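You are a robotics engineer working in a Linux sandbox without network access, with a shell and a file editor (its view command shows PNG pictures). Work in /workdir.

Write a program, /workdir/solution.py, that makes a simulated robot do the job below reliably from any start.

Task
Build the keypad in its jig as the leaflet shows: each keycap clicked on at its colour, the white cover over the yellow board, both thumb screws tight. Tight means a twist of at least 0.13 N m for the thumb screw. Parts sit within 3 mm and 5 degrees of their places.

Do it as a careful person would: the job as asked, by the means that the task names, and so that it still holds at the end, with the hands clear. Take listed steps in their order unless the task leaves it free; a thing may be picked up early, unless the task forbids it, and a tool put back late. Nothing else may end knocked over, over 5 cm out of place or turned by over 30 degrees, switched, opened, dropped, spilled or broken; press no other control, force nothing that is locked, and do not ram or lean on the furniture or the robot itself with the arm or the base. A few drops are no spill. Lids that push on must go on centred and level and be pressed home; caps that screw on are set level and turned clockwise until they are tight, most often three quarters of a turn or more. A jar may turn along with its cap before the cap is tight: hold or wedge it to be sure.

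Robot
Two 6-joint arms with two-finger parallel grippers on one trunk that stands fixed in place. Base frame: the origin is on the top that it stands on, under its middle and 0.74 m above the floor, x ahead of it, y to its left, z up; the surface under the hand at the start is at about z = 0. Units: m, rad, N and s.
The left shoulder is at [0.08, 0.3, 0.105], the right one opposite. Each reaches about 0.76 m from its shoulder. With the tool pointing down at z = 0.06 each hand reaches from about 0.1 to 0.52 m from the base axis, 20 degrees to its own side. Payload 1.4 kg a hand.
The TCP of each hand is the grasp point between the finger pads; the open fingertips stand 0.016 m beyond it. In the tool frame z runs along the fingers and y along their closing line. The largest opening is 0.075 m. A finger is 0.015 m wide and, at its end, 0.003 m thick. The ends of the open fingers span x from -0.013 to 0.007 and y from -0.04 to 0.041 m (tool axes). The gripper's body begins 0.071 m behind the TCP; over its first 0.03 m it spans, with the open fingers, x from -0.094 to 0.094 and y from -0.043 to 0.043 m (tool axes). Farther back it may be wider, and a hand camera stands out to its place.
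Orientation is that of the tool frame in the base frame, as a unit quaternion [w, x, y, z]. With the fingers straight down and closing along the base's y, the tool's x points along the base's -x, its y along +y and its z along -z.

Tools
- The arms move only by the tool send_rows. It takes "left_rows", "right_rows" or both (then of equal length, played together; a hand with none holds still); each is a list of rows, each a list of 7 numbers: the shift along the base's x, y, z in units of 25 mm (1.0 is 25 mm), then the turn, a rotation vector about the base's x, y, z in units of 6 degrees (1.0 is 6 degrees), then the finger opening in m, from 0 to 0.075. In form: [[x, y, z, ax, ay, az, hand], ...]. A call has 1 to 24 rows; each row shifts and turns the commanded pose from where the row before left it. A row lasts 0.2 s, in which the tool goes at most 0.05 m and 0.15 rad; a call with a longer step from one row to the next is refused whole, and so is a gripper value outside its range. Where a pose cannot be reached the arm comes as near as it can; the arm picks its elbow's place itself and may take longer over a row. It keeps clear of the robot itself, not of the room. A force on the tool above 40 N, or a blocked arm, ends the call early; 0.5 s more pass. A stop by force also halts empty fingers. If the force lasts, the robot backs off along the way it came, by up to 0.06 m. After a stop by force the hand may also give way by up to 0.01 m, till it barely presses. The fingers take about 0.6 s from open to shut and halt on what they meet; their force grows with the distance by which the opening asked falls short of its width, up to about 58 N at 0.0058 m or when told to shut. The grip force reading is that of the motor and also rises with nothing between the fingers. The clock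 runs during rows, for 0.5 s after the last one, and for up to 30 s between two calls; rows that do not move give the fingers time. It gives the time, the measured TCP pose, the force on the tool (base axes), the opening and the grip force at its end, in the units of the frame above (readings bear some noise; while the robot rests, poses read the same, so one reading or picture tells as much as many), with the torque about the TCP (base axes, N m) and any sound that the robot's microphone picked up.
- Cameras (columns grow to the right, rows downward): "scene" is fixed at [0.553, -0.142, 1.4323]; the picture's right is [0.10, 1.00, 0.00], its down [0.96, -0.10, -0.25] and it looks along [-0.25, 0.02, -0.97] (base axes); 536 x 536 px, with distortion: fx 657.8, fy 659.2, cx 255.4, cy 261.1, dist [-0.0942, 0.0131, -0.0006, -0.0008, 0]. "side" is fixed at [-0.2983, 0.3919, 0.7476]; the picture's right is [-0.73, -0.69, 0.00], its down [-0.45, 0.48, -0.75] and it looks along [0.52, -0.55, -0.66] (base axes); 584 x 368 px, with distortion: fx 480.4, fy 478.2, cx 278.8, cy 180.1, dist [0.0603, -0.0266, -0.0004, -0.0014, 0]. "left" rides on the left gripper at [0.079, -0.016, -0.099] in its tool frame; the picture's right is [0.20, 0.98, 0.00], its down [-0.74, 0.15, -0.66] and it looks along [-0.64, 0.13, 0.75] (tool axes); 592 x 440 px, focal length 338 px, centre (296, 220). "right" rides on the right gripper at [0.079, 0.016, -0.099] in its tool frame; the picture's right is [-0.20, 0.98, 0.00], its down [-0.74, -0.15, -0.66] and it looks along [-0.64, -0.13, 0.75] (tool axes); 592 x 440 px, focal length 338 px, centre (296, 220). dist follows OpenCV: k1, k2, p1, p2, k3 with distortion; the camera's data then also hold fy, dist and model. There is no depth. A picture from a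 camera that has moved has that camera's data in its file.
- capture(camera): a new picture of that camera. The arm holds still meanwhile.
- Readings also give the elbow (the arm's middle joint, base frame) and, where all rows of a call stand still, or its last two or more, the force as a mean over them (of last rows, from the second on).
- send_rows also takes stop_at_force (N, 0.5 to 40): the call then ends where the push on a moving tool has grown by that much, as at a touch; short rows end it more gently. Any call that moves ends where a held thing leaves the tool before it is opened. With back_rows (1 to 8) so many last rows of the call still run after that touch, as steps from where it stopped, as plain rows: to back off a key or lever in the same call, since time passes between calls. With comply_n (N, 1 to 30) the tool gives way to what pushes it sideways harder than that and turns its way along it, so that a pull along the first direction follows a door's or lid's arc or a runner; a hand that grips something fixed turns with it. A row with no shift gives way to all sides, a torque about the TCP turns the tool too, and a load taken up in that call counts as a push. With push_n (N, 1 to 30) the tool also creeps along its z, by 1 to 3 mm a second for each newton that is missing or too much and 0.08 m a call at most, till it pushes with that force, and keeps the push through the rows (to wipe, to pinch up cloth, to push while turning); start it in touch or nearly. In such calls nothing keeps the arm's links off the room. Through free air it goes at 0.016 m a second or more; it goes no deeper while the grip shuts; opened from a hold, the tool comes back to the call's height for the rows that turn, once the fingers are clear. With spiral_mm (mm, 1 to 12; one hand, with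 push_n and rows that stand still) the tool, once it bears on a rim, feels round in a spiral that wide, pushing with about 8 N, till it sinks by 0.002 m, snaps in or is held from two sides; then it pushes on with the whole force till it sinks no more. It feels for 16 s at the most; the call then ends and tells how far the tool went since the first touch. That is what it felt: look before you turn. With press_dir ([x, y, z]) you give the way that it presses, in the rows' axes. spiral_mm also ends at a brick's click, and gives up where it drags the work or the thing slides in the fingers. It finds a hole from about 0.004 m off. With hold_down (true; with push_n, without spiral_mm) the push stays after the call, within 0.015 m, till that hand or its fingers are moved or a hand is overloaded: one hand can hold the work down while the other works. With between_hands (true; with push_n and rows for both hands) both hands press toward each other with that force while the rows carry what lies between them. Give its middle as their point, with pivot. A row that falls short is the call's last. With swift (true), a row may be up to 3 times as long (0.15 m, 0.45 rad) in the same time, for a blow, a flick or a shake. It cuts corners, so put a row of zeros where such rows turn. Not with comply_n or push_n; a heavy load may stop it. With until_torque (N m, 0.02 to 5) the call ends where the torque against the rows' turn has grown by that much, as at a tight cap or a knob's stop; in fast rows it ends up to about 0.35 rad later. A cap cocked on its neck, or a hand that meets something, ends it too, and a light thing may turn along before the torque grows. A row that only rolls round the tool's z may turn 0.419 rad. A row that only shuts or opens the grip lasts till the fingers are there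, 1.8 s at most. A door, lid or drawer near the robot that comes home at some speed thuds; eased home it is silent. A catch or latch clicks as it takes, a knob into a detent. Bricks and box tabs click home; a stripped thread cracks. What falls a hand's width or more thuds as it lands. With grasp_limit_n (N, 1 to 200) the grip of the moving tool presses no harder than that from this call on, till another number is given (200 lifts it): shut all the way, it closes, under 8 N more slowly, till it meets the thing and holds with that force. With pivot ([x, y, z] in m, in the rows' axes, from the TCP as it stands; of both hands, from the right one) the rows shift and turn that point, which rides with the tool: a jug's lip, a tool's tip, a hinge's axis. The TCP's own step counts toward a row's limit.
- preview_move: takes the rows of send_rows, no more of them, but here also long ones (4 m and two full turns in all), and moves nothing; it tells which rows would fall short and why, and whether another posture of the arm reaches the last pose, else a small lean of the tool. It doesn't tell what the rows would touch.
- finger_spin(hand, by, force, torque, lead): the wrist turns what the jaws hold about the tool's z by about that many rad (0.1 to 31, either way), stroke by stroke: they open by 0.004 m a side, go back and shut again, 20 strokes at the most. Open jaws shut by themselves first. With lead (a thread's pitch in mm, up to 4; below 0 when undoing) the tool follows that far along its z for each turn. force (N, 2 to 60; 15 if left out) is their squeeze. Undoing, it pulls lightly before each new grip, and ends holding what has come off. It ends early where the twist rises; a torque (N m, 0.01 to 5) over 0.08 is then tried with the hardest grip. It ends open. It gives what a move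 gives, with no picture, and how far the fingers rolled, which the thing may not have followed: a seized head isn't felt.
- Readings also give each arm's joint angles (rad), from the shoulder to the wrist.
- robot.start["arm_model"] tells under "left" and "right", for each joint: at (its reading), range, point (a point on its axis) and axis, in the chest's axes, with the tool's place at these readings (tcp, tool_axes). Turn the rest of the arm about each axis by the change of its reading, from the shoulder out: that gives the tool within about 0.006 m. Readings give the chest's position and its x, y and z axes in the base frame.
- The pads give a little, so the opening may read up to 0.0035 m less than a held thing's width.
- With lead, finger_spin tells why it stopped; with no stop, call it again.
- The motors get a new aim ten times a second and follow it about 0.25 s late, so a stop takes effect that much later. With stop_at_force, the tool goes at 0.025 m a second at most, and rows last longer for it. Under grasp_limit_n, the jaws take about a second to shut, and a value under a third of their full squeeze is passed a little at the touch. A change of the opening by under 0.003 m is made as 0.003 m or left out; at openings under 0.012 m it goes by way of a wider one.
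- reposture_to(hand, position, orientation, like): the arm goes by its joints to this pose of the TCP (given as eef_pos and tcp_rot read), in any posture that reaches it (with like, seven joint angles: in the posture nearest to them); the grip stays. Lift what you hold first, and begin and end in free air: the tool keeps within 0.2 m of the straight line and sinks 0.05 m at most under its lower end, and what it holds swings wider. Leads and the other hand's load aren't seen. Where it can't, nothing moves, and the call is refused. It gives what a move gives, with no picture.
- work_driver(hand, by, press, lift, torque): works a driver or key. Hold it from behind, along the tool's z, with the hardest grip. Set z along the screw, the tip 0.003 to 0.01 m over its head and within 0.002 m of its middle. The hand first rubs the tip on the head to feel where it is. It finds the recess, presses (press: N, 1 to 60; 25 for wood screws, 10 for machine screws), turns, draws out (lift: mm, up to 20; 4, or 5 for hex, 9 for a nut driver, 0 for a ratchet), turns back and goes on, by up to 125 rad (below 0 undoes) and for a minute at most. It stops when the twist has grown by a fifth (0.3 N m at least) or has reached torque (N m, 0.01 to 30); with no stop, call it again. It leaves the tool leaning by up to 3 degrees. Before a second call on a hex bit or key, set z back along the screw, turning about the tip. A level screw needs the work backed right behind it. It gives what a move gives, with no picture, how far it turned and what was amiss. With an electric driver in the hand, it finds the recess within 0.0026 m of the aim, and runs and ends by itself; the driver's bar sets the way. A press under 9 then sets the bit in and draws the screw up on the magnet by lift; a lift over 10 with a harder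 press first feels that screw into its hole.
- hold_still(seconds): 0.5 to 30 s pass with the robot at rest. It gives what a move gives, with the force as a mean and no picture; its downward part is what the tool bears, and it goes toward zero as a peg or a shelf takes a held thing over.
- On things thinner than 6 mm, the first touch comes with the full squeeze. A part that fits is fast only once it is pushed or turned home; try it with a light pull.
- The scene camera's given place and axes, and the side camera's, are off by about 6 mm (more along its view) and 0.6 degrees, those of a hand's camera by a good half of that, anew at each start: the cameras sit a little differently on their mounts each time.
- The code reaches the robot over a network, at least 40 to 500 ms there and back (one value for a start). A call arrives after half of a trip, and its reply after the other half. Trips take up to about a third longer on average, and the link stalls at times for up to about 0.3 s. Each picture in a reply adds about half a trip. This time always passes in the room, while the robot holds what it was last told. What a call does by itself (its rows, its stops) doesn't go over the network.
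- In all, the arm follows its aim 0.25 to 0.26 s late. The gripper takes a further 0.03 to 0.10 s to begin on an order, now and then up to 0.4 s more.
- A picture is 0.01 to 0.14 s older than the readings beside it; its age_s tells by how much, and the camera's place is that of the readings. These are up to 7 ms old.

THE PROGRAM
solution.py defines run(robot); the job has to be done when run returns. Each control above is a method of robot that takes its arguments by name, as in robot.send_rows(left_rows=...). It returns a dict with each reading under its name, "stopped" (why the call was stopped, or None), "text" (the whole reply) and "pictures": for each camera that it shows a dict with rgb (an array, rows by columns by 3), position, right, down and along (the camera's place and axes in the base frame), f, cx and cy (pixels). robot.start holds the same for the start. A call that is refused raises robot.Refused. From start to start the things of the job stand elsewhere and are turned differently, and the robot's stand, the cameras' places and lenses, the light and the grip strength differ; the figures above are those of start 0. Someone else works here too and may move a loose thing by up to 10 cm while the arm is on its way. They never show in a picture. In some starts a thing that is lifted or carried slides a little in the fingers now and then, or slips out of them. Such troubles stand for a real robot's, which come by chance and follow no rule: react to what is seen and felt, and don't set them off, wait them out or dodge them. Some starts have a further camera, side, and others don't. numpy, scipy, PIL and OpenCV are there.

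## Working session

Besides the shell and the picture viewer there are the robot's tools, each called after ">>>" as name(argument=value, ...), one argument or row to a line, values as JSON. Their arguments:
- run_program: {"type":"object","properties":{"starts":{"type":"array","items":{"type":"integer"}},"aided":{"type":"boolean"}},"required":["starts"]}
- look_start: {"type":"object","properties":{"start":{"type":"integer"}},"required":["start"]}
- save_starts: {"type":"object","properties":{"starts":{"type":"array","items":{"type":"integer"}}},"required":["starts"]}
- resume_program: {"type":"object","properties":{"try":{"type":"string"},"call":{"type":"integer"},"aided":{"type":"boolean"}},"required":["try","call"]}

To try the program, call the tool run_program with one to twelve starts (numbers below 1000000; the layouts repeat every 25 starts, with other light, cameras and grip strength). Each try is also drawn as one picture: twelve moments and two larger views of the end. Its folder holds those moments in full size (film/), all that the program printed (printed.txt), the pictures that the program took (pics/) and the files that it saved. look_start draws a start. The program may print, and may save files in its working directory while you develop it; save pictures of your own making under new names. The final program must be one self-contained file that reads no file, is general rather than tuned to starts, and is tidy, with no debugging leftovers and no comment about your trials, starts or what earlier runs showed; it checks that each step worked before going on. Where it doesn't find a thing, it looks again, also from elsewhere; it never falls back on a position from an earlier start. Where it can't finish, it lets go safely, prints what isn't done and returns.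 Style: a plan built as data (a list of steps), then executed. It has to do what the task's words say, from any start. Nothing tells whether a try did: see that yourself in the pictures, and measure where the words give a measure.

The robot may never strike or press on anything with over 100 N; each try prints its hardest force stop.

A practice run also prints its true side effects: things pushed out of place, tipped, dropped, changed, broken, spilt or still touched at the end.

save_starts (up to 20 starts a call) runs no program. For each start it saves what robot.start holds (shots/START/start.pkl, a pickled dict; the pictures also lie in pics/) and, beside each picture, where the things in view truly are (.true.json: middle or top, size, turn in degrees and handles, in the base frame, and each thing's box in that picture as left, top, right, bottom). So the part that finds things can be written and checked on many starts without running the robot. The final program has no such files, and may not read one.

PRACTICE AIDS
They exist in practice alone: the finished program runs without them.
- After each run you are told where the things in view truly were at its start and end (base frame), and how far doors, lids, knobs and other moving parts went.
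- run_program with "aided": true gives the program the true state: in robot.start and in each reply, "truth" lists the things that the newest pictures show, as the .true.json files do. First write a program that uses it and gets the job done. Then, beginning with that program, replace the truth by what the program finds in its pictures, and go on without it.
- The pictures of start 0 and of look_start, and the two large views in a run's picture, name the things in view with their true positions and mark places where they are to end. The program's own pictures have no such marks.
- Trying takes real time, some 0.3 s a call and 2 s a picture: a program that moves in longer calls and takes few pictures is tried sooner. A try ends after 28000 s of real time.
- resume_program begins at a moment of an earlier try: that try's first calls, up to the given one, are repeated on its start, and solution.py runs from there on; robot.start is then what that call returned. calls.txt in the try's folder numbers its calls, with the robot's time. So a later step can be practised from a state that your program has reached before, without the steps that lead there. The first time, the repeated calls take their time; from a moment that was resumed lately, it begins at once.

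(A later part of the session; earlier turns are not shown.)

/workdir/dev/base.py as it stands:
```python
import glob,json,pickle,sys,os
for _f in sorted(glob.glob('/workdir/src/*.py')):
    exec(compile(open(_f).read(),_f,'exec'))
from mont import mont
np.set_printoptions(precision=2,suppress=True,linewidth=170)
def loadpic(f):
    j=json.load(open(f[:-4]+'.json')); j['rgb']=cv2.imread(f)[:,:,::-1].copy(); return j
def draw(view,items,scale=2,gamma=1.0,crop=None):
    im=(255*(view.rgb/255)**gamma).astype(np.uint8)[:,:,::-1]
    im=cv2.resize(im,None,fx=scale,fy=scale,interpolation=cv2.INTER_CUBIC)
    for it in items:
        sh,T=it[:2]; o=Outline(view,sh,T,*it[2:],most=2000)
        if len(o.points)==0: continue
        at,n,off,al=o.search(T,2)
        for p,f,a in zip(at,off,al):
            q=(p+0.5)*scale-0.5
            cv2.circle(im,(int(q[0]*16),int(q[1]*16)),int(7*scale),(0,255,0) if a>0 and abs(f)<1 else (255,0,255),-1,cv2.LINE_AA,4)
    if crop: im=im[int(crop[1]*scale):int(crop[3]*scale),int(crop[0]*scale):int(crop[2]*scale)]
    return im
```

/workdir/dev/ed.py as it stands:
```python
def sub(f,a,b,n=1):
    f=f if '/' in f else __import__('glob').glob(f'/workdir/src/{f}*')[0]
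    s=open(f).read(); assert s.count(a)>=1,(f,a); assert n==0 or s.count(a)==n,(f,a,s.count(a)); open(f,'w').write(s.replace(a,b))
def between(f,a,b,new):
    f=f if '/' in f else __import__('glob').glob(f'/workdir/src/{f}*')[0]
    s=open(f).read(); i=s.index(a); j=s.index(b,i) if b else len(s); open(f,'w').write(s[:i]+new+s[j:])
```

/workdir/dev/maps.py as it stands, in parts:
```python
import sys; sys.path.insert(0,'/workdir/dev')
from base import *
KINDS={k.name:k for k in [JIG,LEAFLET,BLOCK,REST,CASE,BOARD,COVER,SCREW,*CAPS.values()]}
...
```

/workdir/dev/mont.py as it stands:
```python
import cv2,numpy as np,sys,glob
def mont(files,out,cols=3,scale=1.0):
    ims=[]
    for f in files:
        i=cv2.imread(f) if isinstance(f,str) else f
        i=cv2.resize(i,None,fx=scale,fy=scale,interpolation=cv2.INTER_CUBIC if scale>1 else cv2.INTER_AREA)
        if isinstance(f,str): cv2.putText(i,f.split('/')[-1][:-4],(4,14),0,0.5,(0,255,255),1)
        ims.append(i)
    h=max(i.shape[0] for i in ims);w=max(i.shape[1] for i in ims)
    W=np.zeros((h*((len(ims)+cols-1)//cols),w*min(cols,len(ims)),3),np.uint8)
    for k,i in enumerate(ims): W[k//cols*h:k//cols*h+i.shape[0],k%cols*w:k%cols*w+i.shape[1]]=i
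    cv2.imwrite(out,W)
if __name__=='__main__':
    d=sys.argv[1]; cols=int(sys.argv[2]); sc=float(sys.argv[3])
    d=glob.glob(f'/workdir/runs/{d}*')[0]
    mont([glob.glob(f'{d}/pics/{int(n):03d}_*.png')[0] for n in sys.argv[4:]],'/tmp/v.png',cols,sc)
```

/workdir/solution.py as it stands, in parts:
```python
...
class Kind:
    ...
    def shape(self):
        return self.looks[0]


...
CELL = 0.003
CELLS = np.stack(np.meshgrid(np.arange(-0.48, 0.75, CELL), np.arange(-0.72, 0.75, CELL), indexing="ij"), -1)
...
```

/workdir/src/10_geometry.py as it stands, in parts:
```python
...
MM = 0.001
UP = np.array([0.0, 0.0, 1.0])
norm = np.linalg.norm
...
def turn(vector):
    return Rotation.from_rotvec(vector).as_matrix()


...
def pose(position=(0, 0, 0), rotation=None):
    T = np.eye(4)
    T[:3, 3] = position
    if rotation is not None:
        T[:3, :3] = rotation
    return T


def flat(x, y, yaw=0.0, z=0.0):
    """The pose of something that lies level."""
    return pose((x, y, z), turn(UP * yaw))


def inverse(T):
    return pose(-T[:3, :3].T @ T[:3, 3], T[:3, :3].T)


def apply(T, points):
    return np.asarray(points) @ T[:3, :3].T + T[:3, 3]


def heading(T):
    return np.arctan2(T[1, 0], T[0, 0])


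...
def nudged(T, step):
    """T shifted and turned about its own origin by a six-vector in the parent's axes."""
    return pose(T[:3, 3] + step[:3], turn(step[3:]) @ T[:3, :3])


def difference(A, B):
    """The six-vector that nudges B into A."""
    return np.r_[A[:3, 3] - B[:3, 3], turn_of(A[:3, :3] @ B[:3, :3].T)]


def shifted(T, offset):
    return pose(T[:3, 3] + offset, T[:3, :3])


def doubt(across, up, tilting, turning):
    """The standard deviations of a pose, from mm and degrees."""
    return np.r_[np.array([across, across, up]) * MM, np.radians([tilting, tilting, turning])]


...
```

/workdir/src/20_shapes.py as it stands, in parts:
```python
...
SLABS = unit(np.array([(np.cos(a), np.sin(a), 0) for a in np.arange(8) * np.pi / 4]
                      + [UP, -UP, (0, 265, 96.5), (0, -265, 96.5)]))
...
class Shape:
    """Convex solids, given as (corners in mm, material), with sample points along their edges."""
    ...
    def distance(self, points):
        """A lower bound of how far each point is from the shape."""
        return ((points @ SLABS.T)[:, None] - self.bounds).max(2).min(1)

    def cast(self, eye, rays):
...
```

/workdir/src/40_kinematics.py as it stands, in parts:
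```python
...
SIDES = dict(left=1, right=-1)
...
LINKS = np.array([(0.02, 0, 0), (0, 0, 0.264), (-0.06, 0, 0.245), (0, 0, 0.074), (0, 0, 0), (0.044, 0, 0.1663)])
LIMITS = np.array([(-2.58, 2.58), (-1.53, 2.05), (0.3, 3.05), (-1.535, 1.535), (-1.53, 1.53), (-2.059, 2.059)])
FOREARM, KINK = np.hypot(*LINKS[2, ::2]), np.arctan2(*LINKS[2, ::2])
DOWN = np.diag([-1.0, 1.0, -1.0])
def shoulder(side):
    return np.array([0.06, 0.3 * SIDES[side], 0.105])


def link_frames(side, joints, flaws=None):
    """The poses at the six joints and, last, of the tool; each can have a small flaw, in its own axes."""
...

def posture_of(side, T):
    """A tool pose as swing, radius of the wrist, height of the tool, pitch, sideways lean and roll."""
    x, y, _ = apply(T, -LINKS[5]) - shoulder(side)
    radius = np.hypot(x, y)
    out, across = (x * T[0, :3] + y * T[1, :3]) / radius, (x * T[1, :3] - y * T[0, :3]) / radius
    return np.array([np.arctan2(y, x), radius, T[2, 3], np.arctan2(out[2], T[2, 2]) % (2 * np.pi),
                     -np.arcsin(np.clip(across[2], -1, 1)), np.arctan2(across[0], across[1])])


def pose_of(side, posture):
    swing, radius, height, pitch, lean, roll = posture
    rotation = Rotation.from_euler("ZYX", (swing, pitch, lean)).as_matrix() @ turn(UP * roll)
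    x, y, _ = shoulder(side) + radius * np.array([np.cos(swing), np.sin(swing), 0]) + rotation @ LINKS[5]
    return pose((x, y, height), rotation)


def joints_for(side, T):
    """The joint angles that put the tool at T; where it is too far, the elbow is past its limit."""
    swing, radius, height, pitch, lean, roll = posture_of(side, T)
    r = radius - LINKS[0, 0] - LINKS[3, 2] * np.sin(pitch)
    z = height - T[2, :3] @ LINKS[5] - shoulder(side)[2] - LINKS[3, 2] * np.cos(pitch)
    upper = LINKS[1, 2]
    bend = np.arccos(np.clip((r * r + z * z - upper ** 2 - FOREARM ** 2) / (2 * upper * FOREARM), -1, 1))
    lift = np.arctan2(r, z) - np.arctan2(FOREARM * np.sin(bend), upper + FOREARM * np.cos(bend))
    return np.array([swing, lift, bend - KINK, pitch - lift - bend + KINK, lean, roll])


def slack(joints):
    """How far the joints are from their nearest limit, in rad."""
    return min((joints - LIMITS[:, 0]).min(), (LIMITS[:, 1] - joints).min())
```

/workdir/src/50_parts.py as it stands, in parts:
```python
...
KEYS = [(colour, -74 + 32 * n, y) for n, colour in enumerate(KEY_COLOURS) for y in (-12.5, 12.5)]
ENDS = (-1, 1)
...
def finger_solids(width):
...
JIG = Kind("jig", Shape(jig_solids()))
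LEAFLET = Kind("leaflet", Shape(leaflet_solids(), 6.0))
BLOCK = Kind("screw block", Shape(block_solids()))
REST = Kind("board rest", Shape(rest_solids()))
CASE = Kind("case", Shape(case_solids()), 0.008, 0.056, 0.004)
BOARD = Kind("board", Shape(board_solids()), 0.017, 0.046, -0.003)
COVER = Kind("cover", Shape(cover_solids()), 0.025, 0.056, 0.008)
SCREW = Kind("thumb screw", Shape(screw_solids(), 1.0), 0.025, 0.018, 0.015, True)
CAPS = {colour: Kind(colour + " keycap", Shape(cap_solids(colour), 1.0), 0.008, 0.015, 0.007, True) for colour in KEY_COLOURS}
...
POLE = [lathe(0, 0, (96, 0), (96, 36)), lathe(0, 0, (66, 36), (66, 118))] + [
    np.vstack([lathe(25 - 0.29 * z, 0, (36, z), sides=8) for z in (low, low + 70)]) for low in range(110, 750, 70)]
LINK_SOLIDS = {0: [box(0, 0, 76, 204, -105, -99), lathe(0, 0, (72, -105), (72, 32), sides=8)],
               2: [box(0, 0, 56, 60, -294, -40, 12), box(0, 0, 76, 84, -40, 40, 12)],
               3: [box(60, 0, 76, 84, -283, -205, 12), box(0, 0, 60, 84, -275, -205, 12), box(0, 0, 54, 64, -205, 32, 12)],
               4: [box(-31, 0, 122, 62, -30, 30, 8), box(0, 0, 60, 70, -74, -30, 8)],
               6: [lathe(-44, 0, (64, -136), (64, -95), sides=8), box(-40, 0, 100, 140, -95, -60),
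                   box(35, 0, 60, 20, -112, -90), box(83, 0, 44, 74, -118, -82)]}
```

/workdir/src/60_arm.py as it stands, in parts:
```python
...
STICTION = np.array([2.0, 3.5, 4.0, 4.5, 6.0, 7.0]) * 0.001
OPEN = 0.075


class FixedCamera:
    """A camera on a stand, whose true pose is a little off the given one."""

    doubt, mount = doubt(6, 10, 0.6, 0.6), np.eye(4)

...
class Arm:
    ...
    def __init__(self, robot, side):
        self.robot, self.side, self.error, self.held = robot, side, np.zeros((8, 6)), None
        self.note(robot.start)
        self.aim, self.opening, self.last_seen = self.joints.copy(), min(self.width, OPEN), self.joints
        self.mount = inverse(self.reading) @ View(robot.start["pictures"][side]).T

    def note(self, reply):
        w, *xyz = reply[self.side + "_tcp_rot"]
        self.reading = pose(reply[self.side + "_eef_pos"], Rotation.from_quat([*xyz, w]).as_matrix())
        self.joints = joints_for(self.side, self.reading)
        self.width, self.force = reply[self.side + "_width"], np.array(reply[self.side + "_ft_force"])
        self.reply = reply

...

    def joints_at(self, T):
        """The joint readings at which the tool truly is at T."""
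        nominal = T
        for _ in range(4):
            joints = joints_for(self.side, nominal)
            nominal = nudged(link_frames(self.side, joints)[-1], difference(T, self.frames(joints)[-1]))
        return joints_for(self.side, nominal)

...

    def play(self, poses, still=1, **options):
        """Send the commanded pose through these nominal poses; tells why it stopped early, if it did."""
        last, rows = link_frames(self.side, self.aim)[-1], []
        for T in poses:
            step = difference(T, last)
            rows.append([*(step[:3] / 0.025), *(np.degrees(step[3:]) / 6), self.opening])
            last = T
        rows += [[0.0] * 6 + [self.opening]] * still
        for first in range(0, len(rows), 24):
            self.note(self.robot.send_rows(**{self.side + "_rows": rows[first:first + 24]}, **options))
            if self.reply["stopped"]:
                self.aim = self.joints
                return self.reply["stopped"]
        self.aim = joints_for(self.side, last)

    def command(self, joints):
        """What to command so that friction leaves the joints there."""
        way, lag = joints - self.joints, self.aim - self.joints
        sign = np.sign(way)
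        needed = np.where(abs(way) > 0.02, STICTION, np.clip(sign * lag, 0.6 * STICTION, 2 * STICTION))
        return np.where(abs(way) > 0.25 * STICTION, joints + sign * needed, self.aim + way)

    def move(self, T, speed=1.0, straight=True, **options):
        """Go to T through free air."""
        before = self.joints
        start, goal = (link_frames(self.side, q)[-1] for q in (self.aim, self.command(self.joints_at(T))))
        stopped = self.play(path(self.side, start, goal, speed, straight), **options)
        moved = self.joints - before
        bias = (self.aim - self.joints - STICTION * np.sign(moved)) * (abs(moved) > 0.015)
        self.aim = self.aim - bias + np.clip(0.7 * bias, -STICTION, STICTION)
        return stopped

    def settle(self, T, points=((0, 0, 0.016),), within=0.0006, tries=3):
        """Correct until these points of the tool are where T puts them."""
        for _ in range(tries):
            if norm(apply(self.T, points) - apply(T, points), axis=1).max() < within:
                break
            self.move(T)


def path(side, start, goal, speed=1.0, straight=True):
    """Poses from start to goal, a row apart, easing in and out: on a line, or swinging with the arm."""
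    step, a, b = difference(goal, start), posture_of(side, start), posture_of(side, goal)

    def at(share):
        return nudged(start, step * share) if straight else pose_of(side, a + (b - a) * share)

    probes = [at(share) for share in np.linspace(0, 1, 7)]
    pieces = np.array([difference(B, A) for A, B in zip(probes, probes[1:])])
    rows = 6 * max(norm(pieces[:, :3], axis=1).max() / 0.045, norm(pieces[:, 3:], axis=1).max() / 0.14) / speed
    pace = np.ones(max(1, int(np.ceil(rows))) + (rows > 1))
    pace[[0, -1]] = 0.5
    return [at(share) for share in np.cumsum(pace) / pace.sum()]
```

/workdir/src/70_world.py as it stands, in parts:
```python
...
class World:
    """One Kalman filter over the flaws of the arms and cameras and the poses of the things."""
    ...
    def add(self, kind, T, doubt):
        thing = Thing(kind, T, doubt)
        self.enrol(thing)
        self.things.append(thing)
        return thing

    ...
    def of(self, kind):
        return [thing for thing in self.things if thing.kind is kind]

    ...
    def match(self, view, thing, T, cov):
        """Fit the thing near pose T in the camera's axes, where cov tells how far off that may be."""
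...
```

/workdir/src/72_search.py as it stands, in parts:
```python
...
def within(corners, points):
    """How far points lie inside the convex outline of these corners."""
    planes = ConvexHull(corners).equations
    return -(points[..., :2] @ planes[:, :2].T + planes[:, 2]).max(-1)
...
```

View /tmp/v.png

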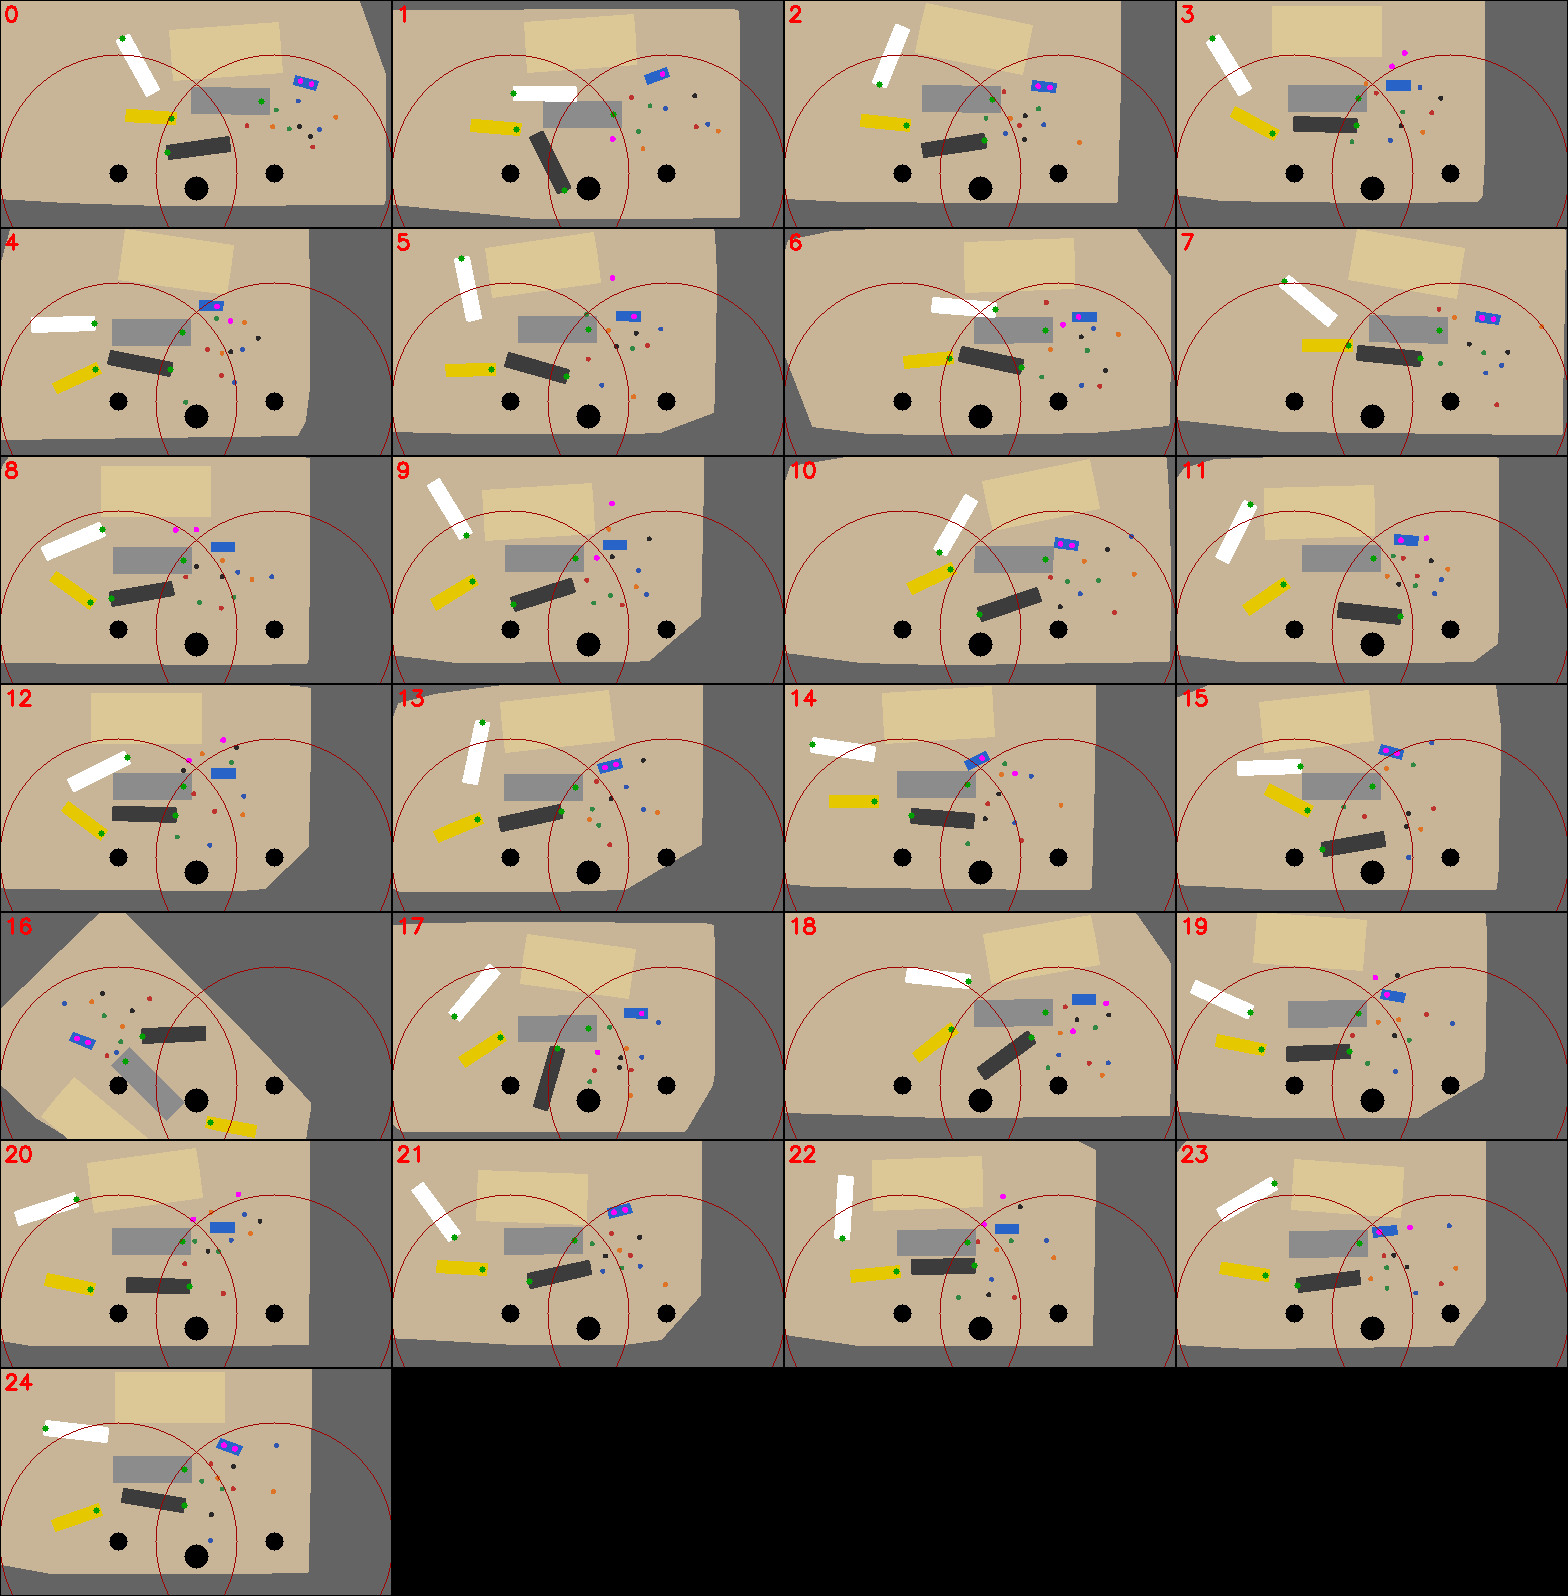

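```bash
cd /workdir && cp -r src /tmp/src_bak_0315 && cat > /tmp/e1.py <<'EOF'
import sys; sys.path.insert(0,'/workdir/dev')
from ed import *
between('40','def posture_of','def pose_of','''def posture_of(side, T):
    """Tool poses as swing, radius of the wrist, height of the tool, pitch, sideways lean and roll."""
    x, y, _ = np.moveaxis(T[..., :3, 3] - T[..., :3, :3] @ LINKS[5] - shoulder(side), -1, 0)
    T, radius = np.moveaxis(T, (-2, -1), (0, 1)), np.hypot(x, y)
    out, across = (x * T[0, :3] + y * T[1, :3]) / radius, (x * T[1, :3] - y * T[0, :3]) / radius
    return np.array([np.arctan2(y, x), radius, T[2, 3], np.arctan2(out[2], T[2, 2]) % (2 * np.pi),
                     -np.arcsin(np.clip(across[2], -1, 1)), np.arctan2(across[0], across[1])])


''')
sub('40','height - T[2, :3] @ LINKS[5]','height - T[..., 2, :3] @ LINKS[5]')
sub('40','return np.array([swing, lift, bend - KINK, pitch - lift - bend + KINK, lean, roll])','return np.stack([swing, lift, bend - KINK, pitch - lift - bend + KINK, lean, roll], -1)')
sub('40','return min((joints - LIMITS[:, 0]).min(), (LIMITS[:, 1] - joints).min())','return np.minimum(joints - LIMITS[:, 0], LIMITS[:, 1] - joints).min(-1)')
sub('20','''        return ((points @ SLABS.T)[:, None] - self.bounds).max(2).min(1)
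''','''        reach = points @ SLABS.T
        gaps = (reach - self.bounds.max(0)).max(1)
        near = gaps < 0.03
        gaps[near] = (reach[near, None] - self.bounds).max(2).min(1)
        return gaps
''')
EOF
python3 /tmp/e1.py && cat > /tmp/t.py <<'EOF'
import sys,time; sys.path.insert(0,'/workdir/dev')
from base import *
print(np.degrees(LIMITS))
for r,z in ((.19,.15),(.21,.15),(.3,.15),(.45,.05),(.48,.05),(.5,.03),(.13,.05)):
    q=joints_for('left',pose_of('left',(0,r,z,np.pi,0,0))); print(r,z,q,slack(q),link_frames('left',q)[2][:3,3])
T=np.array([pose_of('left',(0.1*i,.3,.1,3,0.1,0.2)) for i in range(4)]).reshape(2,2,4,4); print(joints_for('left',T),slack(joints_for('left',T)))
for w in (7,10): print(len(Shape(finger_solids(20),w).points))
for n,s in LINK_SOLIDS.items(): print(n,len(Shape([(c,'finger') for c in s],30).points))
for k in (CASE,BOARD,COVER,SCREW,CAPS['red']): print(k.name,len(k.shape.points),len(k.shape.corners),len(k.shape.bounds))
EOF
python3 /tmp/t.py; grep -n "swing\|stopped" runs/016_start2/printed.txt | head; ls runs/016_start2 | head -30
```

```text
[[-147.82  147.82]
 [ -87.66  117.46]
 [  17.19  174.75]
 [ -87.95   87.95]
 [ -87.66   87.66]
 [-117.97  117.97]]
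0.19 0.15 [ 0.   -0.31  1.98  1.46 -0.    0.  ] 0.07034712165671242 [0.   0.3  0.36]
0.21 0.15 [ 0.   -0.23  1.93  1.44 -0.    0.  ] 0.09170801495335068 [0.02 0.3  0.36]
0.3 0.15 [ 0.    0.11  1.61  1.42 -0.    0.  ] 0.11356026231747429 [0.11 0.3  0.37]
0.45 0.05 [ 0.    0.74  1.11  1.29 -0.    0.  ] 0.24289860218748283 [0.26 0.3  0.3 ]
0.48 0.05 [ 0.    0.91  0.8   1.43 -0.    0.  ] 0.10960755931556032 [0.29 0.3  0.27]
0.5 0.03 [ 0.    1.06  0.61  1.48 -0.    0.  ] 0.05948886527587294 [0.31 0.3  0.23]
0.13 0.05 [ 0.   -0.56  2.52  1.18 -0.    0.  ] 0.35968138839355235 [-0.06  0.3   0.33]
[[[0.   0.07 1.84 1.09 0.1  0.2 ]
  [0.1  0.07 1.84 1.09 0.1  0.2 ]]

 [[0.2  0.07 1.84 1.09 0.1  0.2 ]
  [0.3  0.07 1.84 1.09 0.1  0.2 ]]] [[0.44 0.44]
 [0.44 0.44]]
390
278
0 100
2 188
3 240
4 104
6 92
case 3064 472 15
board 1856 704 22
cover 900 512 1
thumb screw 728 128 2
red keycap 644 112 1
65:   call 184 finger_spin {'stopped': 'the twist at the wrist rose to the torque asked for', 'fingers rolled': 8.919, 'strokes': 5}
89:stopped: the twist at the wrist rose to the torque asked for
calls.txt
ck0176.pkl
ck0179.pkl
dbg
film
film.png
pics
printed.txt
rec.pkl
solution.py
```

```bash
cd /workdir && cat > /tmp/e2.py <<'EOF'
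import sys; sys.path.insert(0,'/workdir/dev')
from ed import *
between('60','    def move(self, T','    def settle','''    def go(self, joints, speed=1.0, straight=False, free=True):
        """Go to these joint readings; in free air, what is left over tells where the commanded pose truly is."""
        before = self.joints
        stopped = self.play(path(self.side, self.aim, self.command(joints), speed, straight))
        if stopped:
            raise Trouble(f"the {self.side} arm stopped: {stopped}")
        moved = self.joints - before
        bias = (self.aim - self.joints - STICTION * np.sign(moved)) * (abs(moved) > 0.015) * free
        self.aim = self.aim - bias + np.clip(0.7 * bias, -STICTION, STICTION)

    def move(self, T, speed=0.5, free=True):
        """Go to T in a straight line."""
        joints = self.joints_at(T)
        if slack(joints) < 0:
            raise Trouble(f"the {self.side} arm is at the end of its reach")
        self.go(joints, speed, True, free)

''')
between('60','def path(',None,'''def path(side, start, goal, speed=1.0, straight=False):
    """Poses between two sets of joint angles, a row apart, easing in and out: on a line, or as the joints turn."""
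    first, last = (link_frames(side, joints)[-1] for joints in (start, goal))

    def at(share):
        return nudged(first, difference(last, first) * share) if straight else link_frames(side, start + (goal - start) * share)[-1]

    probes = [at(share) for share in np.linspace(0, 1, 7)]
    pieces = np.array([difference(B, A) for A, B in zip(probes, probes[1:])])
    rows = 6 * max(norm(pieces[:, :3], axis=1).max() / 0.045, norm(pieces[:, 3:], axis=1).max() / 0.14) / speed
    pace = np.ones(max(1, int(np.ceil(rows))) + (rows > 1))
    pace[[0, -1]] = 0.5
    return [at(share) for share in np.cumsum(pace) / pace.sum()]


''')
between('60','    def play(self','    def command','''    def rows(self, poses):
        """The rows that take the commanded pose through these nominal poses."""
        poses = [link_frames(self.side, self.aim)[-1], *poses]
        steps = (difference(T, before) for before, T in zip(poses, poses[1:]))
        return [[*(step[:3] / 0.025), *(np.degrees(step[3:]) / 6), self.opening] for step in steps]

    def play(self, poses, still=1, **options):
        """Send the commanded pose through these nominal poses; tells why it stopped early, if it did."""
        rows = self.rows(poses) + [[0.0] * 6 + [self.opening]] * still
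        for first in range(0, len(rows), 24):
            self.note(self.robot.send_rows(**{self.side + "_rows": rows[first:first + 24]}, **options))
            if self.reply["stopped"]:
                self.aim = self.joints
                return self.reply["stopped"]
        if poses:
            self.aim = joints_for(self.side, poses[-1])

    def accepts(self, stops):
        """Whether the robot itself finds these joint readings in reach, one after the other."""
        parts = 24 // len(stops)
        poses = [link_frames(self.side, a + (b - a) * (n + 1) / parts)[-1]
                 for a, b in zip([self.aim, *stops], stops) for n in range(parts)]
        return "every row is in reach" in self.robot.preview_move(**{self.side + "_rows": self.rows(poses)})["text"]

''')
sub('60','''OPEN = 0.075

''','''OPEN = 0.075


class Trouble(Exception):
    """Something went wrong that another try may mend."""

''')
sub('60','''        self.mount = inverse(self.reading)''','''        self.parked = self.joints
        self.mount = inverse(self.reading)''')
sub('60','''        nominal = T
        for _ in range(4):''','''        nominal = T
        for _ in range(rounds):''')
sub('60','def joints_at(self, T):','def joints_at(self, T, rounds=4):')
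EOF
python3 /tmp/e2.py && cat > src/74_planner.py <<'EOF'


# ---------------------------------------------------------------- planning

BULK = {n: Shape([(corners, "finger") for corners in solids], 25.0) for n, solids in LINK_SOLIDS.items()}
MAST = Shape([(corners, "finger") for corners in POLE], 99.0)
TIP, SPARE = 0.016, 0.009
LEANS = np.radians([0, 10, -10, 20, -20, 28, -28, 36, -36])
SPINS = np.array([flat(0, 0, yaw) for yaw in np.radians(np.arange(0, 360, 15))])
SPOTS = np.mgrid[-0.2:0.5:0.03, -0.57:0.6:0.03].reshape(2, -1).T


@lru_cache(None)
def finger_points(millimetres):
    fingers = Shape(finger_solids(millimetres), 10.0)
    return np.unique(np.vstack([fingers.corners, fingers.points]), axis=0)


def holds(kind):
    """The ways to hold a thing, as (cost, the tool's pose in the thing's frame); the tool leans about its closing line."""
    places = [(0, 0)] if kind.round else product((0, np.pi), (0, 0.03, -0.03, 0.055, -0.055))
    for (yaw, along), lean in product(places, LEANS):
        tips = flat(along, 0, yaw, kind.tips + 0.005 * abs(np.sin(lean)))
        yield (lean / 0.3) ** 2 + (along / 0.045) ** 2, tips @ pose(rotation=turn((0, -lean, 0)) @ DOWN) @ pose((0, 0, -TIP))


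def above(kind, T):
    """The pose from which the tool goes down to pose T on such a thing."""
    return shifted(T, UP * max(0.025 if kind.round else 0.035, 0.048 + TIP - T[2, 3]))


def strain(joints):
    """The cost of being near the joints' limits or far round with the wrist."""
    return np.maximum(0, 1 - slack(joints) / 0.14) ** 2 * 3 + 0.05 * joints[..., 5] ** 2


class Room:
    """What one arm has to keep clear of while the other is parked."""

    def __init__(self, world, arm, other, walls):
        self.arm, self.walls = arm, ConvexHull(walls).equations
        self.things = [(thing, inverse(thing.T)) for thing in world.things if not thing.holder]
        self.robot = [(BULK[n], inverse(T)) for n, T in enumerate(other.frames(other.parked)) if n in BULK]

    def gaps(self, joints, opening, load=np.zeros((0, 3)), without=None):
        """How far the arm, with a load's points in its tool frame, is from itself, the table and each other obstacle."""
        frames = self.arm.frames(joints)
        fingers, body, load = (apply(frames[-1], p) for p in (finger_points(round(opening / MM)), BULK[6].points, load))
        hand = np.vstack([fingers, body, load])
        whole = np.vstack([hand] + [apply(frames[n], BULK[n].points) for n in (2, 3, 4)])
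        low = whole[whole[:, 2] < 0.1]

        def gap(shape, into, points):
            return shape.distance(apply(into, points)).min(initial=1.0)

        return np.array([
            min(gap(BULK[n], inverse(frames[n]), hand) + 0.025 for n in (0, 2)),
            min(3 * fingers[:, 2].min(), body[:, 2].min() - 0.004, load[:, 2].min(initial=1.0)),
            min(gap(BULK[n], inverse(frames[n]), load) for n in (0, 2)),
            -(whole[:, :2] @ self.walls[:, :2].T + self.walls[:, 2]).max(),
            MAST.distance(whole).min() - 0.005,
            min(gap(shape, into, whole[::2]) for shape, into in self.robot) - 0.03,
            *(gap(LEAFLET.shape, into, whole) - 0.008 if thing.kind is LEAFLET else gap(thing.kind.shape, into, low)
              for thing, into in self.things if thing is not without)])

    def poses(self, kind, T, hold):
        """The tool's poses in this hold on such a thing at T, with a first guess at the cost of each."""
        poses = T[..., None, :, :] @ SPINS[:None if kind.round else 1] @ hold
        raised = poses + (above(kind, poses.reshape(-1, 4, 4)[0]) - poses.reshape(-1, 4, 4)[0])
        return poses, np.maximum(*(strain(joints_for(self.arm.side, each)) for each in (poses, raised)))

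    def cost(self, thing, T, opening):
        """The cost of coming down to pose T on the thing; infinite where that can't be done."""
        joints = np.array([self.arm.joints_at(each, 2) for each in (T, above(thing.kind, T))])
        if slack(joints).min() < 0.035 or any(abs(joints[0] - refused).max() < 0.1 for refused in self.arm.refused):
            return np.inf
        gaps = np.minimum(*(self.gaps(each, opening, without=thing) for each in joints))
        crowding = np.maximum(0, 1 - gaps / np.r_[0.05, np.full(len(gaps) - 1, 0.01)]) ** 2
        return strain(joints).max() + 3 * crowding.sum() if gaps.min() > 0.001 else np.inf

    def stance(self, thing, T, hold):
        """The best pose of the tool in this hold on the thing at T, as (cost, pose)."""
        poses, guesses = self.poses(thing.kind, T, hold)
        best = np.inf, None
        for n in np.argsort(guesses):
            if guesses[n] > min(best[0] - 0.1, 5):
                break
            cost = self.cost(thing, poses[n], thing.kind.width + SPARE)
            best = (cost, poses[n]) if cost < best[0] else best
        return best

    def raised(self, joints, height):
        """The joints with the tool lifted to that height, and drawn in as far as that takes."""
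        posture = posture_of(self.arm.side, link_frames(self.arm.side, joints)[-1])
        for inward in np.arange(0, 0.15, 0.005):
            lifted = joints_for(self.arm.side, pose_of(self.arm.side, posture + (0, -inward, max(0, height - posture[2]), 0, 0, 0)))
            if slack(lifted) > 0.03:
                return lifted
        return joints

    def detours(self, start, goal):
        """Lists of joint angles to pass on the way, the plainest first."""
        yield []
        for height in (0.08, 0.1, 0.125, 0.15):
            yield [self.raised(start, height), self.raised(goal, height)]
        random = np.random.default_rng(0)
        for attempt in range(120):
            ends = [self.raised(joints, height) for height in [random.uniform(0.09, 0.15)] for joints in (start, goal)]
            swing, roll = ends[0][[0, 5]] + random.uniform(-0.2, 1.2, 2) * (ends[1] - ends[0])[[0, 5]] + random.normal(0, 0.2, 2)
            postures = [(swing, random.uniform(0.2, 0.42), random.uniform(0.1, 0.15), np.pi, 0, each)
                        for each in ([roll] if attempt % 2 else [start[5], goal[5]])]
            middle = [joints_for(self.arm.side, pose_of(self.arm.side, posture)) for posture in postures]
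            if slack(np.array(middle)).min() > 0.03:
                yield [ends[0], *middle, ends[1]]

    def route(self, start, goal, opening, load=np.zeros((0, 3)), without=None):
        """The joint angles to pass from start to goal, or None where there is no clear way."""
        ends = np.minimum(*(self.gaps(joints, opening, load, without) for joints in (start, goal)))
        least = np.minimum(np.r_[0.03, np.full(len(ends) - 1, 0.012)], ends - 0.001)

        def clear(a, b):
            count = int(abs(b - a) @ (0.45, 0.3, 0.3, 0.2, 0.2, 0.15) / 0.03) + 1
            shares = np.random.default_rng(0).permutation(count) + 1
            return all((self.gaps(a + (b - a) * share / count, opening, load, without) >= least).all() for share in shares)

        for detour in self.detours(start, goal):
            stops = [start, *detour, goal]
            if all(clear(a, b) for a, b in zip(stops, stops[1:])):
                return stops[1:]


def load_points(kind, grip):
    return apply(grip, kind.shape.points[::len(kind.shape.points) // (60 if kind.round else 400)])


@dataclass
class Grasp:
    """One arm's hold on a thing at one place."""
    cost: float
    room: Room
    hold: np.ndarray
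    T: np.ndarray


def grasps(ways, thing, T):
    """Those of the ways, given as (cost, room, hold), in which the thing at T can be held; the best first."""
    found = []
    for cost, room, hold in sorted(ways, key=lambda way: way[0]):
        more, stance = room.stance(thing, T, hold)
        if more < np.inf:
            found.append(Grasp(cost + more, room, hold, stance))
    return sorted(found, key=lambda grasp: grasp.cost)


def ways_of(found):
    return [(grasp.cost, grasp.room, grasp.hold) for grasp in found]


def free_spots(world, thing, table, bare):
    """Poses on the table where the thing would lie clear of everything, with the cost of what is near."""
    taken = np.uint8((within(table, CELLS) < 0.03) | ~bare)
    for other in world.things:
        if not other.holder:
            outline = cv2.convexHull(np.int32((apply(other.T, other.kind.shape.corners)[:, 1::-1] - CELLS[0, 0, ::-1]) / CELL))
            cv2.fillConvexPoly(taken, outline, int(other is not thing))
    room = cv2.distanceTransform(1 - taken, cv2.DIST_L2, 5) * CELL
    spots = np.array([flat(x, y) for x, y in SPOTS])[:, None] @ SPINS[:1 if thing.kind.round else None]
    spots = spots.reshape(-1, 4, 4)
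    length = np.ptp(thing.kind.shape.corners[:, 0]) - thing.kind.width
    spine = np.array([(along, 0, 0, 1) for along in np.linspace(-0.5, 0.5, 9) * (length + 0.03 * (not thing.kind.round))])
    cells = np.clip(np.int32(((spots @ spine.T)[:, :2] - CELLS[0, 0, :, None]) / CELL).transpose(1, 0, 2), 0,
                    np.array(room.shape)[:, None, None] - 1)
    margin = room[cells[0], cells[1]].min(1) - thing.kind.width / 2
    return spots[margin > 0.01], 3 * np.maximum(0, 1 - margin[margin > 0.01] / 0.04) ** 2


def relays(thing, takes, gives, spots, costs):
    """Ways by a spot where one grasp ends and the next begins, as (cost, take, spot, grasp there)."""
    def guess(found):
        return np.min([grasp.cost + grasp.room.poses(thing.kind, spots, grasp.hold)[1].min(-1) for grasp in found], 0)

    takes, gives = ([grasp for n, grasp in enumerate(found) if sum(g.room is grasp.room for g in found[:n]) < 6]
                    for found in (takes, gives))
    guesses, options = costs + guess(takes) + guess(gives), []
    for n in np.argsort(guesses)[:12]:
        if len(options) >= 3 and guesses[n] > min(option[0] for option in options) - 0.3:
            break
        puts, regrasps = (grasps(ways_of(found), thing, spots[n]) for found in (takes, gives))
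        for put in puts[:2] * bool(regrasps):
            take = next(take for take in takes if take.hold is put.hold and take.room is put.room)
            options.append((costs[n] + put.cost + regrasps[0].cost, take, spots[n], put))
    return options


def plan_move(rooms, thing, goal, spots):
    """The next leg in bringing a thing to its goal, as (grasp that takes it, where it goes, grasp there)."""
    ways = [(cost, room, hold) for cost, hold in holds(thing.kind) for room in rooms]
    if thing.holder:
        takes = [Grasp(0.0, next(room for room in rooms if room.arm is thing.holder), inverse(thing.grip), None)]
    else:
        takes = grasps(ways, thing, thing.T)
    options = [(put.cost, take, goal, put) for take in takes for put in grasps(ways_of([take]), thing, goal)]

    def best(options):
        for _, take, place, put in sorted(options, key=lambda option: option[0])[:8]:
            arm = take.room.arm
            start = arm.joints if thing.holder else arm.joints_at(above(thing.kind, take.T))
            if take.room.route(start, arm.joints_at(above(thing.kind, put.T)), thing.kind.width,
                               load_points(thing.kind, inverse(take.hold)), thing):
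                return take, place, put

    leg = best(option for option in options if option[0] < DETOUR + (not thing.holder) * takes[0].cost + 2 * bool(thing.holder))
    if not leg and takes:
        gives = grasps(ways, thing, goal)
        if gives:
            options += [(cost + DETOUR, *rest) for cost, *rest in relays(thing, takes, gives, *spots())]
        leg = best(options)
    if not leg:
        raise Trouble(f"there is no way to bring the {thing.kind.name} to its place")
    return leg


DETOUR = 2.5
EOF
python3 - <<'EOF'
import sys; sys.path.insert(0,'/workdir/dev')
from ed import *
sub('60','self.parked = self.joints','self.parked, self.refused = self.joints, []')
EOF
cat > dev/tp.py <<'EOF'
import sys,time; sys.path.insert(0,'/workdir/dev')
from maps import *
class FA(Arm):
    def __init__(s,side,err): s.side,s.error,s.held,s.refused=side,err,None,[]; s.joints=s.parked=joints_for(side,pose_of(side,(0,.19,.15,np.pi,0,0)))
def f(T): return f'({T[0,3]*1e3:.0f},{T[1,3]*1e3:.0f},{np.degrees(heading(T)):.0f})'
def g(gr,T):
    h=inverse(T)@gr.T; tip=apply(h,(0,0,TIP))
    return f'{gr.room.arm.side[0].upper()} c{gr.cost:.1f} l{np.degrees(np.arcsin(gr.T[2,0])):.0f} o{tip[0]*1e3:.0f}'
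for n in [int(a) for a in sys.argv[1:] if a.isdigit()]:
    th,err,bare,table=pickle.load(open(f'/workdir/dev/worlds/{n+25}.pkl','rb'))
    arms=[FA(h,err[h]) for h in SIDES]; w=World([])
    for name,T in th: w.add(KINDS[name],T,doubt(1,1,1,1))
    if w.of(BOARD): w.add(REST,shifted(w.of(BOARD)[0].T,-UP*0.013),doubt(1,1,1,1))
    walls=np.vstack([table,[(-.25,.3),(-.25,-.3)]])
    bare=cv2.morphologyEx(np.uint8(bare),cv2.MORPH_CLOSE,np.ones((3,3)))>0
    for a,o in (arms,arms[::-1]):
        for sw in range(50,-1,-10):
            a.parked=a.joints=joints_for(a.side,pose_of(a.side,(np.radians(sw)*SIDES[a.side],.19,.15,np.pi,0,0)))
            if Room(w,a,o,walls).gaps(a.parked,0.03).min()>0.012: break
    steps=[(CASE,JIG,flat(0,0,0,.008)),(BOARD,CASE,flat(0,0,0,.018))]+[(CAPS[c],BOARD,flat(x*MM,y*MM,0,.0056)) for c,x,y in KEYS]+[(COVER,CASE,flat(0,0,0,.012))]+[(SCREW,COVER,flat(.106*e,0,0,.0165)) for e in ENDS]
    done=set(); out=[]; t0=time.time(); holes=[w.of(COVER)[0]] if w.of(COVER) else []
    for kind,base,at in steps:
        if not w.of(base): out.append('NO '+base.name); continue
        goal=w.of(base)[0].T@at; loose=[t for t in w.of(kind) if t not in done]
        if not loose: out.append('NO '+kind.name); continue
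        t=min(loose,key=lambda t:norm(t.T[:3,3]-goal[:3,3])); s=kind.name[:5]+':'
        def spots():
            if kind is SCREW:
                S=[w.of(COVER)[0].T@flat(.106*e,0,0,.0165) for e in ENDS]+[b.T@flat(.022*e,0,0,.004) for b in w.of(BLOCK) for e in ENDS]
                S=[T for T in S if all(norm(T[:2,3]-o.T[:2,3])>0.01 for o in w.of(SCREW))]
                a,c=free_spots(w,t,table,bare); return np.concatenate([S,a]),np.r_[np.zeros(len(S)),c+4]
            return free_spots(w,t,table,bare)
        for leg in range(3):
            t1=time.time()
            try: take,place,put=plan_move([Room(w,a,o,walls) for a,o in (arms,arms[::-1])],t,goal,spots)
            except Trouble as e: s+=' FAIL'+f(t.T); break
            s+=f' {g(take,t.T)}>{put.cost:.1f}'+('' if place is goal else f(place))+(f' [{time.time()-t1:.0f}s]' if time.time()-t1>3 else ''); 
            if not kind.round or 1:
                m=np.zeros(bare.shape,np.uint8); cv2.fillConvexPoly(m,cv2.convexHull(np.int32((apply(t.T,kind.shape.corners)[:,1::-1]-CELLS[0,0,::-1])/CELL)),1); bare|=cv2.dilate(m,np.ones((15,15)))>0
            t.T=place
            if place is goal: break
        t.T=goal; done.add(t); out.append(s.replace(' l0','').replace(' l-0','').replace(' o0','').replace(' o-0',''))
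    print(n,f'{time.time()-t0:.0f}s park',[round(np.degrees(a.parked[0])) for a in arms],' | '.join(out),flush=True)
EOF
export OMP_NUM_THREADS=1 OPENBLAS_NUM_THREADS=1; python3 -W ignore dev/tp.py 0 3
```

```text
0 10s park [50, -50] case: R c0.3 l10>1.7 | board: R c1.9 l-20>3.5 | red k: R c0.0>0.3 | red k: R c0.4 l-10>0.6 | green: R c0.0>0.3 | green: R c0.4 l-10>0.7 | blue : R c0.0>0.3 | blue : R c0.3 l-10>0.6 | orang: R c0.0>0.4 | orang: R c0.0>0.5 | black: R c0.0>0.3 | black: R c0.0>1.9 | cover: L c1.4 l-20>1.5 | thumb: R c0.8>0.9 | thumb: R c0.8>0.9
3 12s park [50, -10] case: L c0.0>1.2 | board: L c0.5>2.3 | red k: L c0.1>0.4 | red k: R c0.0>0.0(130,0,0) L c0.0>0.3 | green: L c0.0>0.3 | green: L c0.4 l-10>0.7 | blue : L c0.0>0.3 | blue : R c0.0>0.0(130,0,0) L c0.0>0.3 | orang: L c0.8 l-10>1.1 | orang: R c0.0>0.0(130,0,0) L c0.0>0.3 | black: L c0.2>0.4 | black: R c1.4 l-20>3.2 | cover: L c0.8 l-10 o-30>1.0 | thumb: L c2.8 l-28>2.8 | thumb: R c1.4 l-20>1.4
```

```bash
cd /workdir && export OMP_NUM_THREADS=1 OPENBLAS_NUM_THREADS=1; (python3 -W ignore dev/tp.py $(seq 1 2 24) > /tmp/a.txt 2>&1 & python3 -W ignore dev/tp.py $(seq 2 2 24) > /tmp/b.txt 2>&1; wait); cat /tmp/a.txt /tmp/b.txt | sort -n | python3 -c "
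import sys,re
for l in sys.stdin:
    p=l.strip().split(' | ')
    keep=[x for x in p if not re.match('(red k|green|blue |orang|black)',x) or 'FAIL' in x or '[' in x or max(map(float,re.findall(r'>([\d.]+)',x)+['0']))>2.0]
    print(' | '.join(keep),'| cap relays',sum('(' in x for x in p if re.match('(red k|green|blue |orang|black)',x)))
"
```

```text
1 7s park [50, -50] case: L c0.1>1.3 | board: L c0.7>2.3 | NO black keycap | cover: L c0.6 o30>0.8 | thumb: L c0.0>0.2 | thumb: R c0.8>0.9 | cap relays 0
2 10s park [50, -40] case: L c0.0>1.2 | board: L c0.7>2.3 | cover: L c0.4 l-10>0.5(400,540,150) L c0.2>0.4 | thumb: R c3.5 l-28>3.5 | thumb: R c0.8>0.9 | cap relays 0
3 12s park [50, -10] case: L c0.0>1.2 | board: L c0.5>2.3 | black: R c1.4 l-20>3.2 | cover: L c0.8 l-10 o-30>1.0 | thumb: L c2.8 l-28>2.8 | thumb: R c1.4 l-20>1.4 | cap relays 3
4 13s park [50, -10] case: L c0.0>1.3 | board: L c0.6>2.3 | green: L c3.3 l28>5.4 | blue : R c1.4 l20>2.1 | black: R c1.4 l-20>3.2 | cover: L c0.0>0.4 | thumb: L c2.2 l-20>2.3 | thumb: R c0.3 l-10>0.4 | cap relays 1
5 10s park [50, -20] case: L c0.1>1.2 | board: L c0.9 l10>2.6 | orang: R c2.0 l-20>2.4 | cover: L c0.3 l-10>0.5 | thumb: R c4.4 l-36>4.5 | thumb: R c0.8>1.0 | cap relays 1
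6 8s park [50, -50] case: R c0.0>1.2 | board: L c1.4 l-10 o-30>2.9 | cover: L c0.9 l-10 o-30>1.1 | thumb: R c0.0>0.1 | thumb: R c0.8>0.9 | cap relays 0
7 8s park [50, -50] case: R c0.0>1.2 | board: R c1.3 l-10 o30>2.9 | cover: L c1.4 l-20>1.6 | thumb: R c0.8>0.9 | thumb: R c0.8>0.9 | cap relays 0
8 12s park [50, -10] case: L c0.0>1.4 | board: L c0.5>2.3 | cover: L c0.1>0.3 | thumb: L c0.3>0.4 | thumb: L c0.9 l10>1.0 | cap relays 2
9 13s park [50, -10] case: L c0.0>1.3 | board: L c0.7>2.3 | blue : R c1.4 l20>2.3 | black: R c1.4 l-20>3.2 | cover: L c1.4 l-20>1.4(130,30,105) L c0.0>0.3 | thumb: L c0.1>0.2 | thumb: R c2.8 l28>3.0 | cap relays 2
10 11s park [50, -50] case: R c0.4 l10>1.8 | board: L c1.3 l-10 o-30>3.4 | cover: L c0.3 l-10>0.4(160,-120,120) R c0.3>0.4 | thumb: R c0.8>0.9 | thumb: R c0.8>0.9 | cap relays 0
11 9s park [50, -20] case: L c0.0>1.2 | board: L c0.6>2.2 | black: R c0.3 l-10>2.2 | cover: L c0.5 l-10>0.7 | thumb: L c2.2 l-20>2.3 | thumb: R c0.0>0.1 | cap relays 0
12 13s park [50, -10] case: L c0.0>1.2 | board: L c0.5>2.3 | black: R c1.4 l-20>3.2 | cover: L c0.1>0.3 | thumb: L c0.3>0.4 | thumb: R c0.5 l10>0.8 | cap relays 2
13 13s park [50, -10] case: L c0.0>1.2 | board: L c0.6>2.3 | black: R c1.4 l-20>3.2 | cover: L c0.0>0.2 | thumb: L c1.2>1.3 | thumb: R c1.2 l-10>1.2 | cap relays 2
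14 11s park [50, -10] case: L c0.0>1.4 | board: L c0.6>2.3 | cover: L c0.4 l-10>0.6 | thumb: L c1.3 l10>1.4 | thumb: R c0.0>0.4 | cap relays 2
15 11s park [50, -20] case: L c0.3 l10>1.7 | board: L c0.9 l10>2.7 | cover: L c0.1>0.3 | thumb: L c3.5 l-28>3.6 | thumb: R c0.9>1.0 | cap relays 2
16 29s park [50, 0] case: L c0.4 l10>2.2 [4s] | board: FAIL(-100,-132,79) | orang: L c0.0>2.3 | black: L c0.0>3.9 | cover: FAIL(-348,71,39) | thumb: L c1.2 l-10>2.7 [15s] | thumb: L c0.8>1.5 | cap relays 0
17 12s park [50, -20] case: L c0.3>1.5 | board: L c0.6>2.2 | green: R c2.8 l28>4.2 | cover: L c0.3>0.4 | thumb: L c0.0>0.1 | thumb: R c0.9>1.0 | cap relays 0
18 9s park [50, -50] case: R c0.1>1.2 | board: R c1.6 l10 o30>3.4 | cover: L c1.4 l-20>1.6 | thumb: R c0.0>0.1 | thumb: R c0.0>0.1 | cap relays 0
19 11s park [50, -10] case: L c0.0>1.2 | board: L c0.5>2.3 | black: R c1.4 l-20>3.2 | cover: L c0.0>0.3 | thumb: L c1.4 l-20>1.5 | thumb: R c1.2 l-10>1.2 | cap relays 2
20 10s park [50, -10] case: L c0.0>1.2 | board: L c0.5>2.3 | black: R c1.4 l-20>3.2 | cover: L c0.5 l10>0.7 | thumb: L c0.2>0.3 | thumb: R c0.3 l-10>0.4 | cap relays 2
21 12s park [50, -10] case: L c0.0>1.3 | board: L c0.5>2.3 | black: R c1.4 l-20>3.2 | cover: L c0.3 l-10>1.3 | thumb: L c2.8 l20>2.9 | thumb: R c1.1 l-10>1.4 | cap relays 2
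22 12s park [50, -10] case: L c0.8>2.0 | board: L c0.7>2.3 | black: R c1.4 l-20>3.2 | cover: L c0.4 l-10>2.3 | thumb: L c0.3 l-10>0.4 | thumb: R c1.4 l-20>1.5 | cap relays 2
23 14s park [50, -10] case: L c0.0>1.3 | board: L c0.5>2.3 | cover: L c0.1>0.5 | thumb: L c0.9>1.0 | thumb: R c0.2>0.6 | cap relays 3
24 13s park [50, -10] case: L c0.0>1.2 | board: L c0.6>2.3 | blue : R c2.7 l28>3.2 | black: R c1.4 l-20>3.2 | cover: L c0.4 l-10>0.6 | thumb: L c3.1 l20>3.3 | thumb: R c1.1 l-10>1.2 | cap relays 2
```

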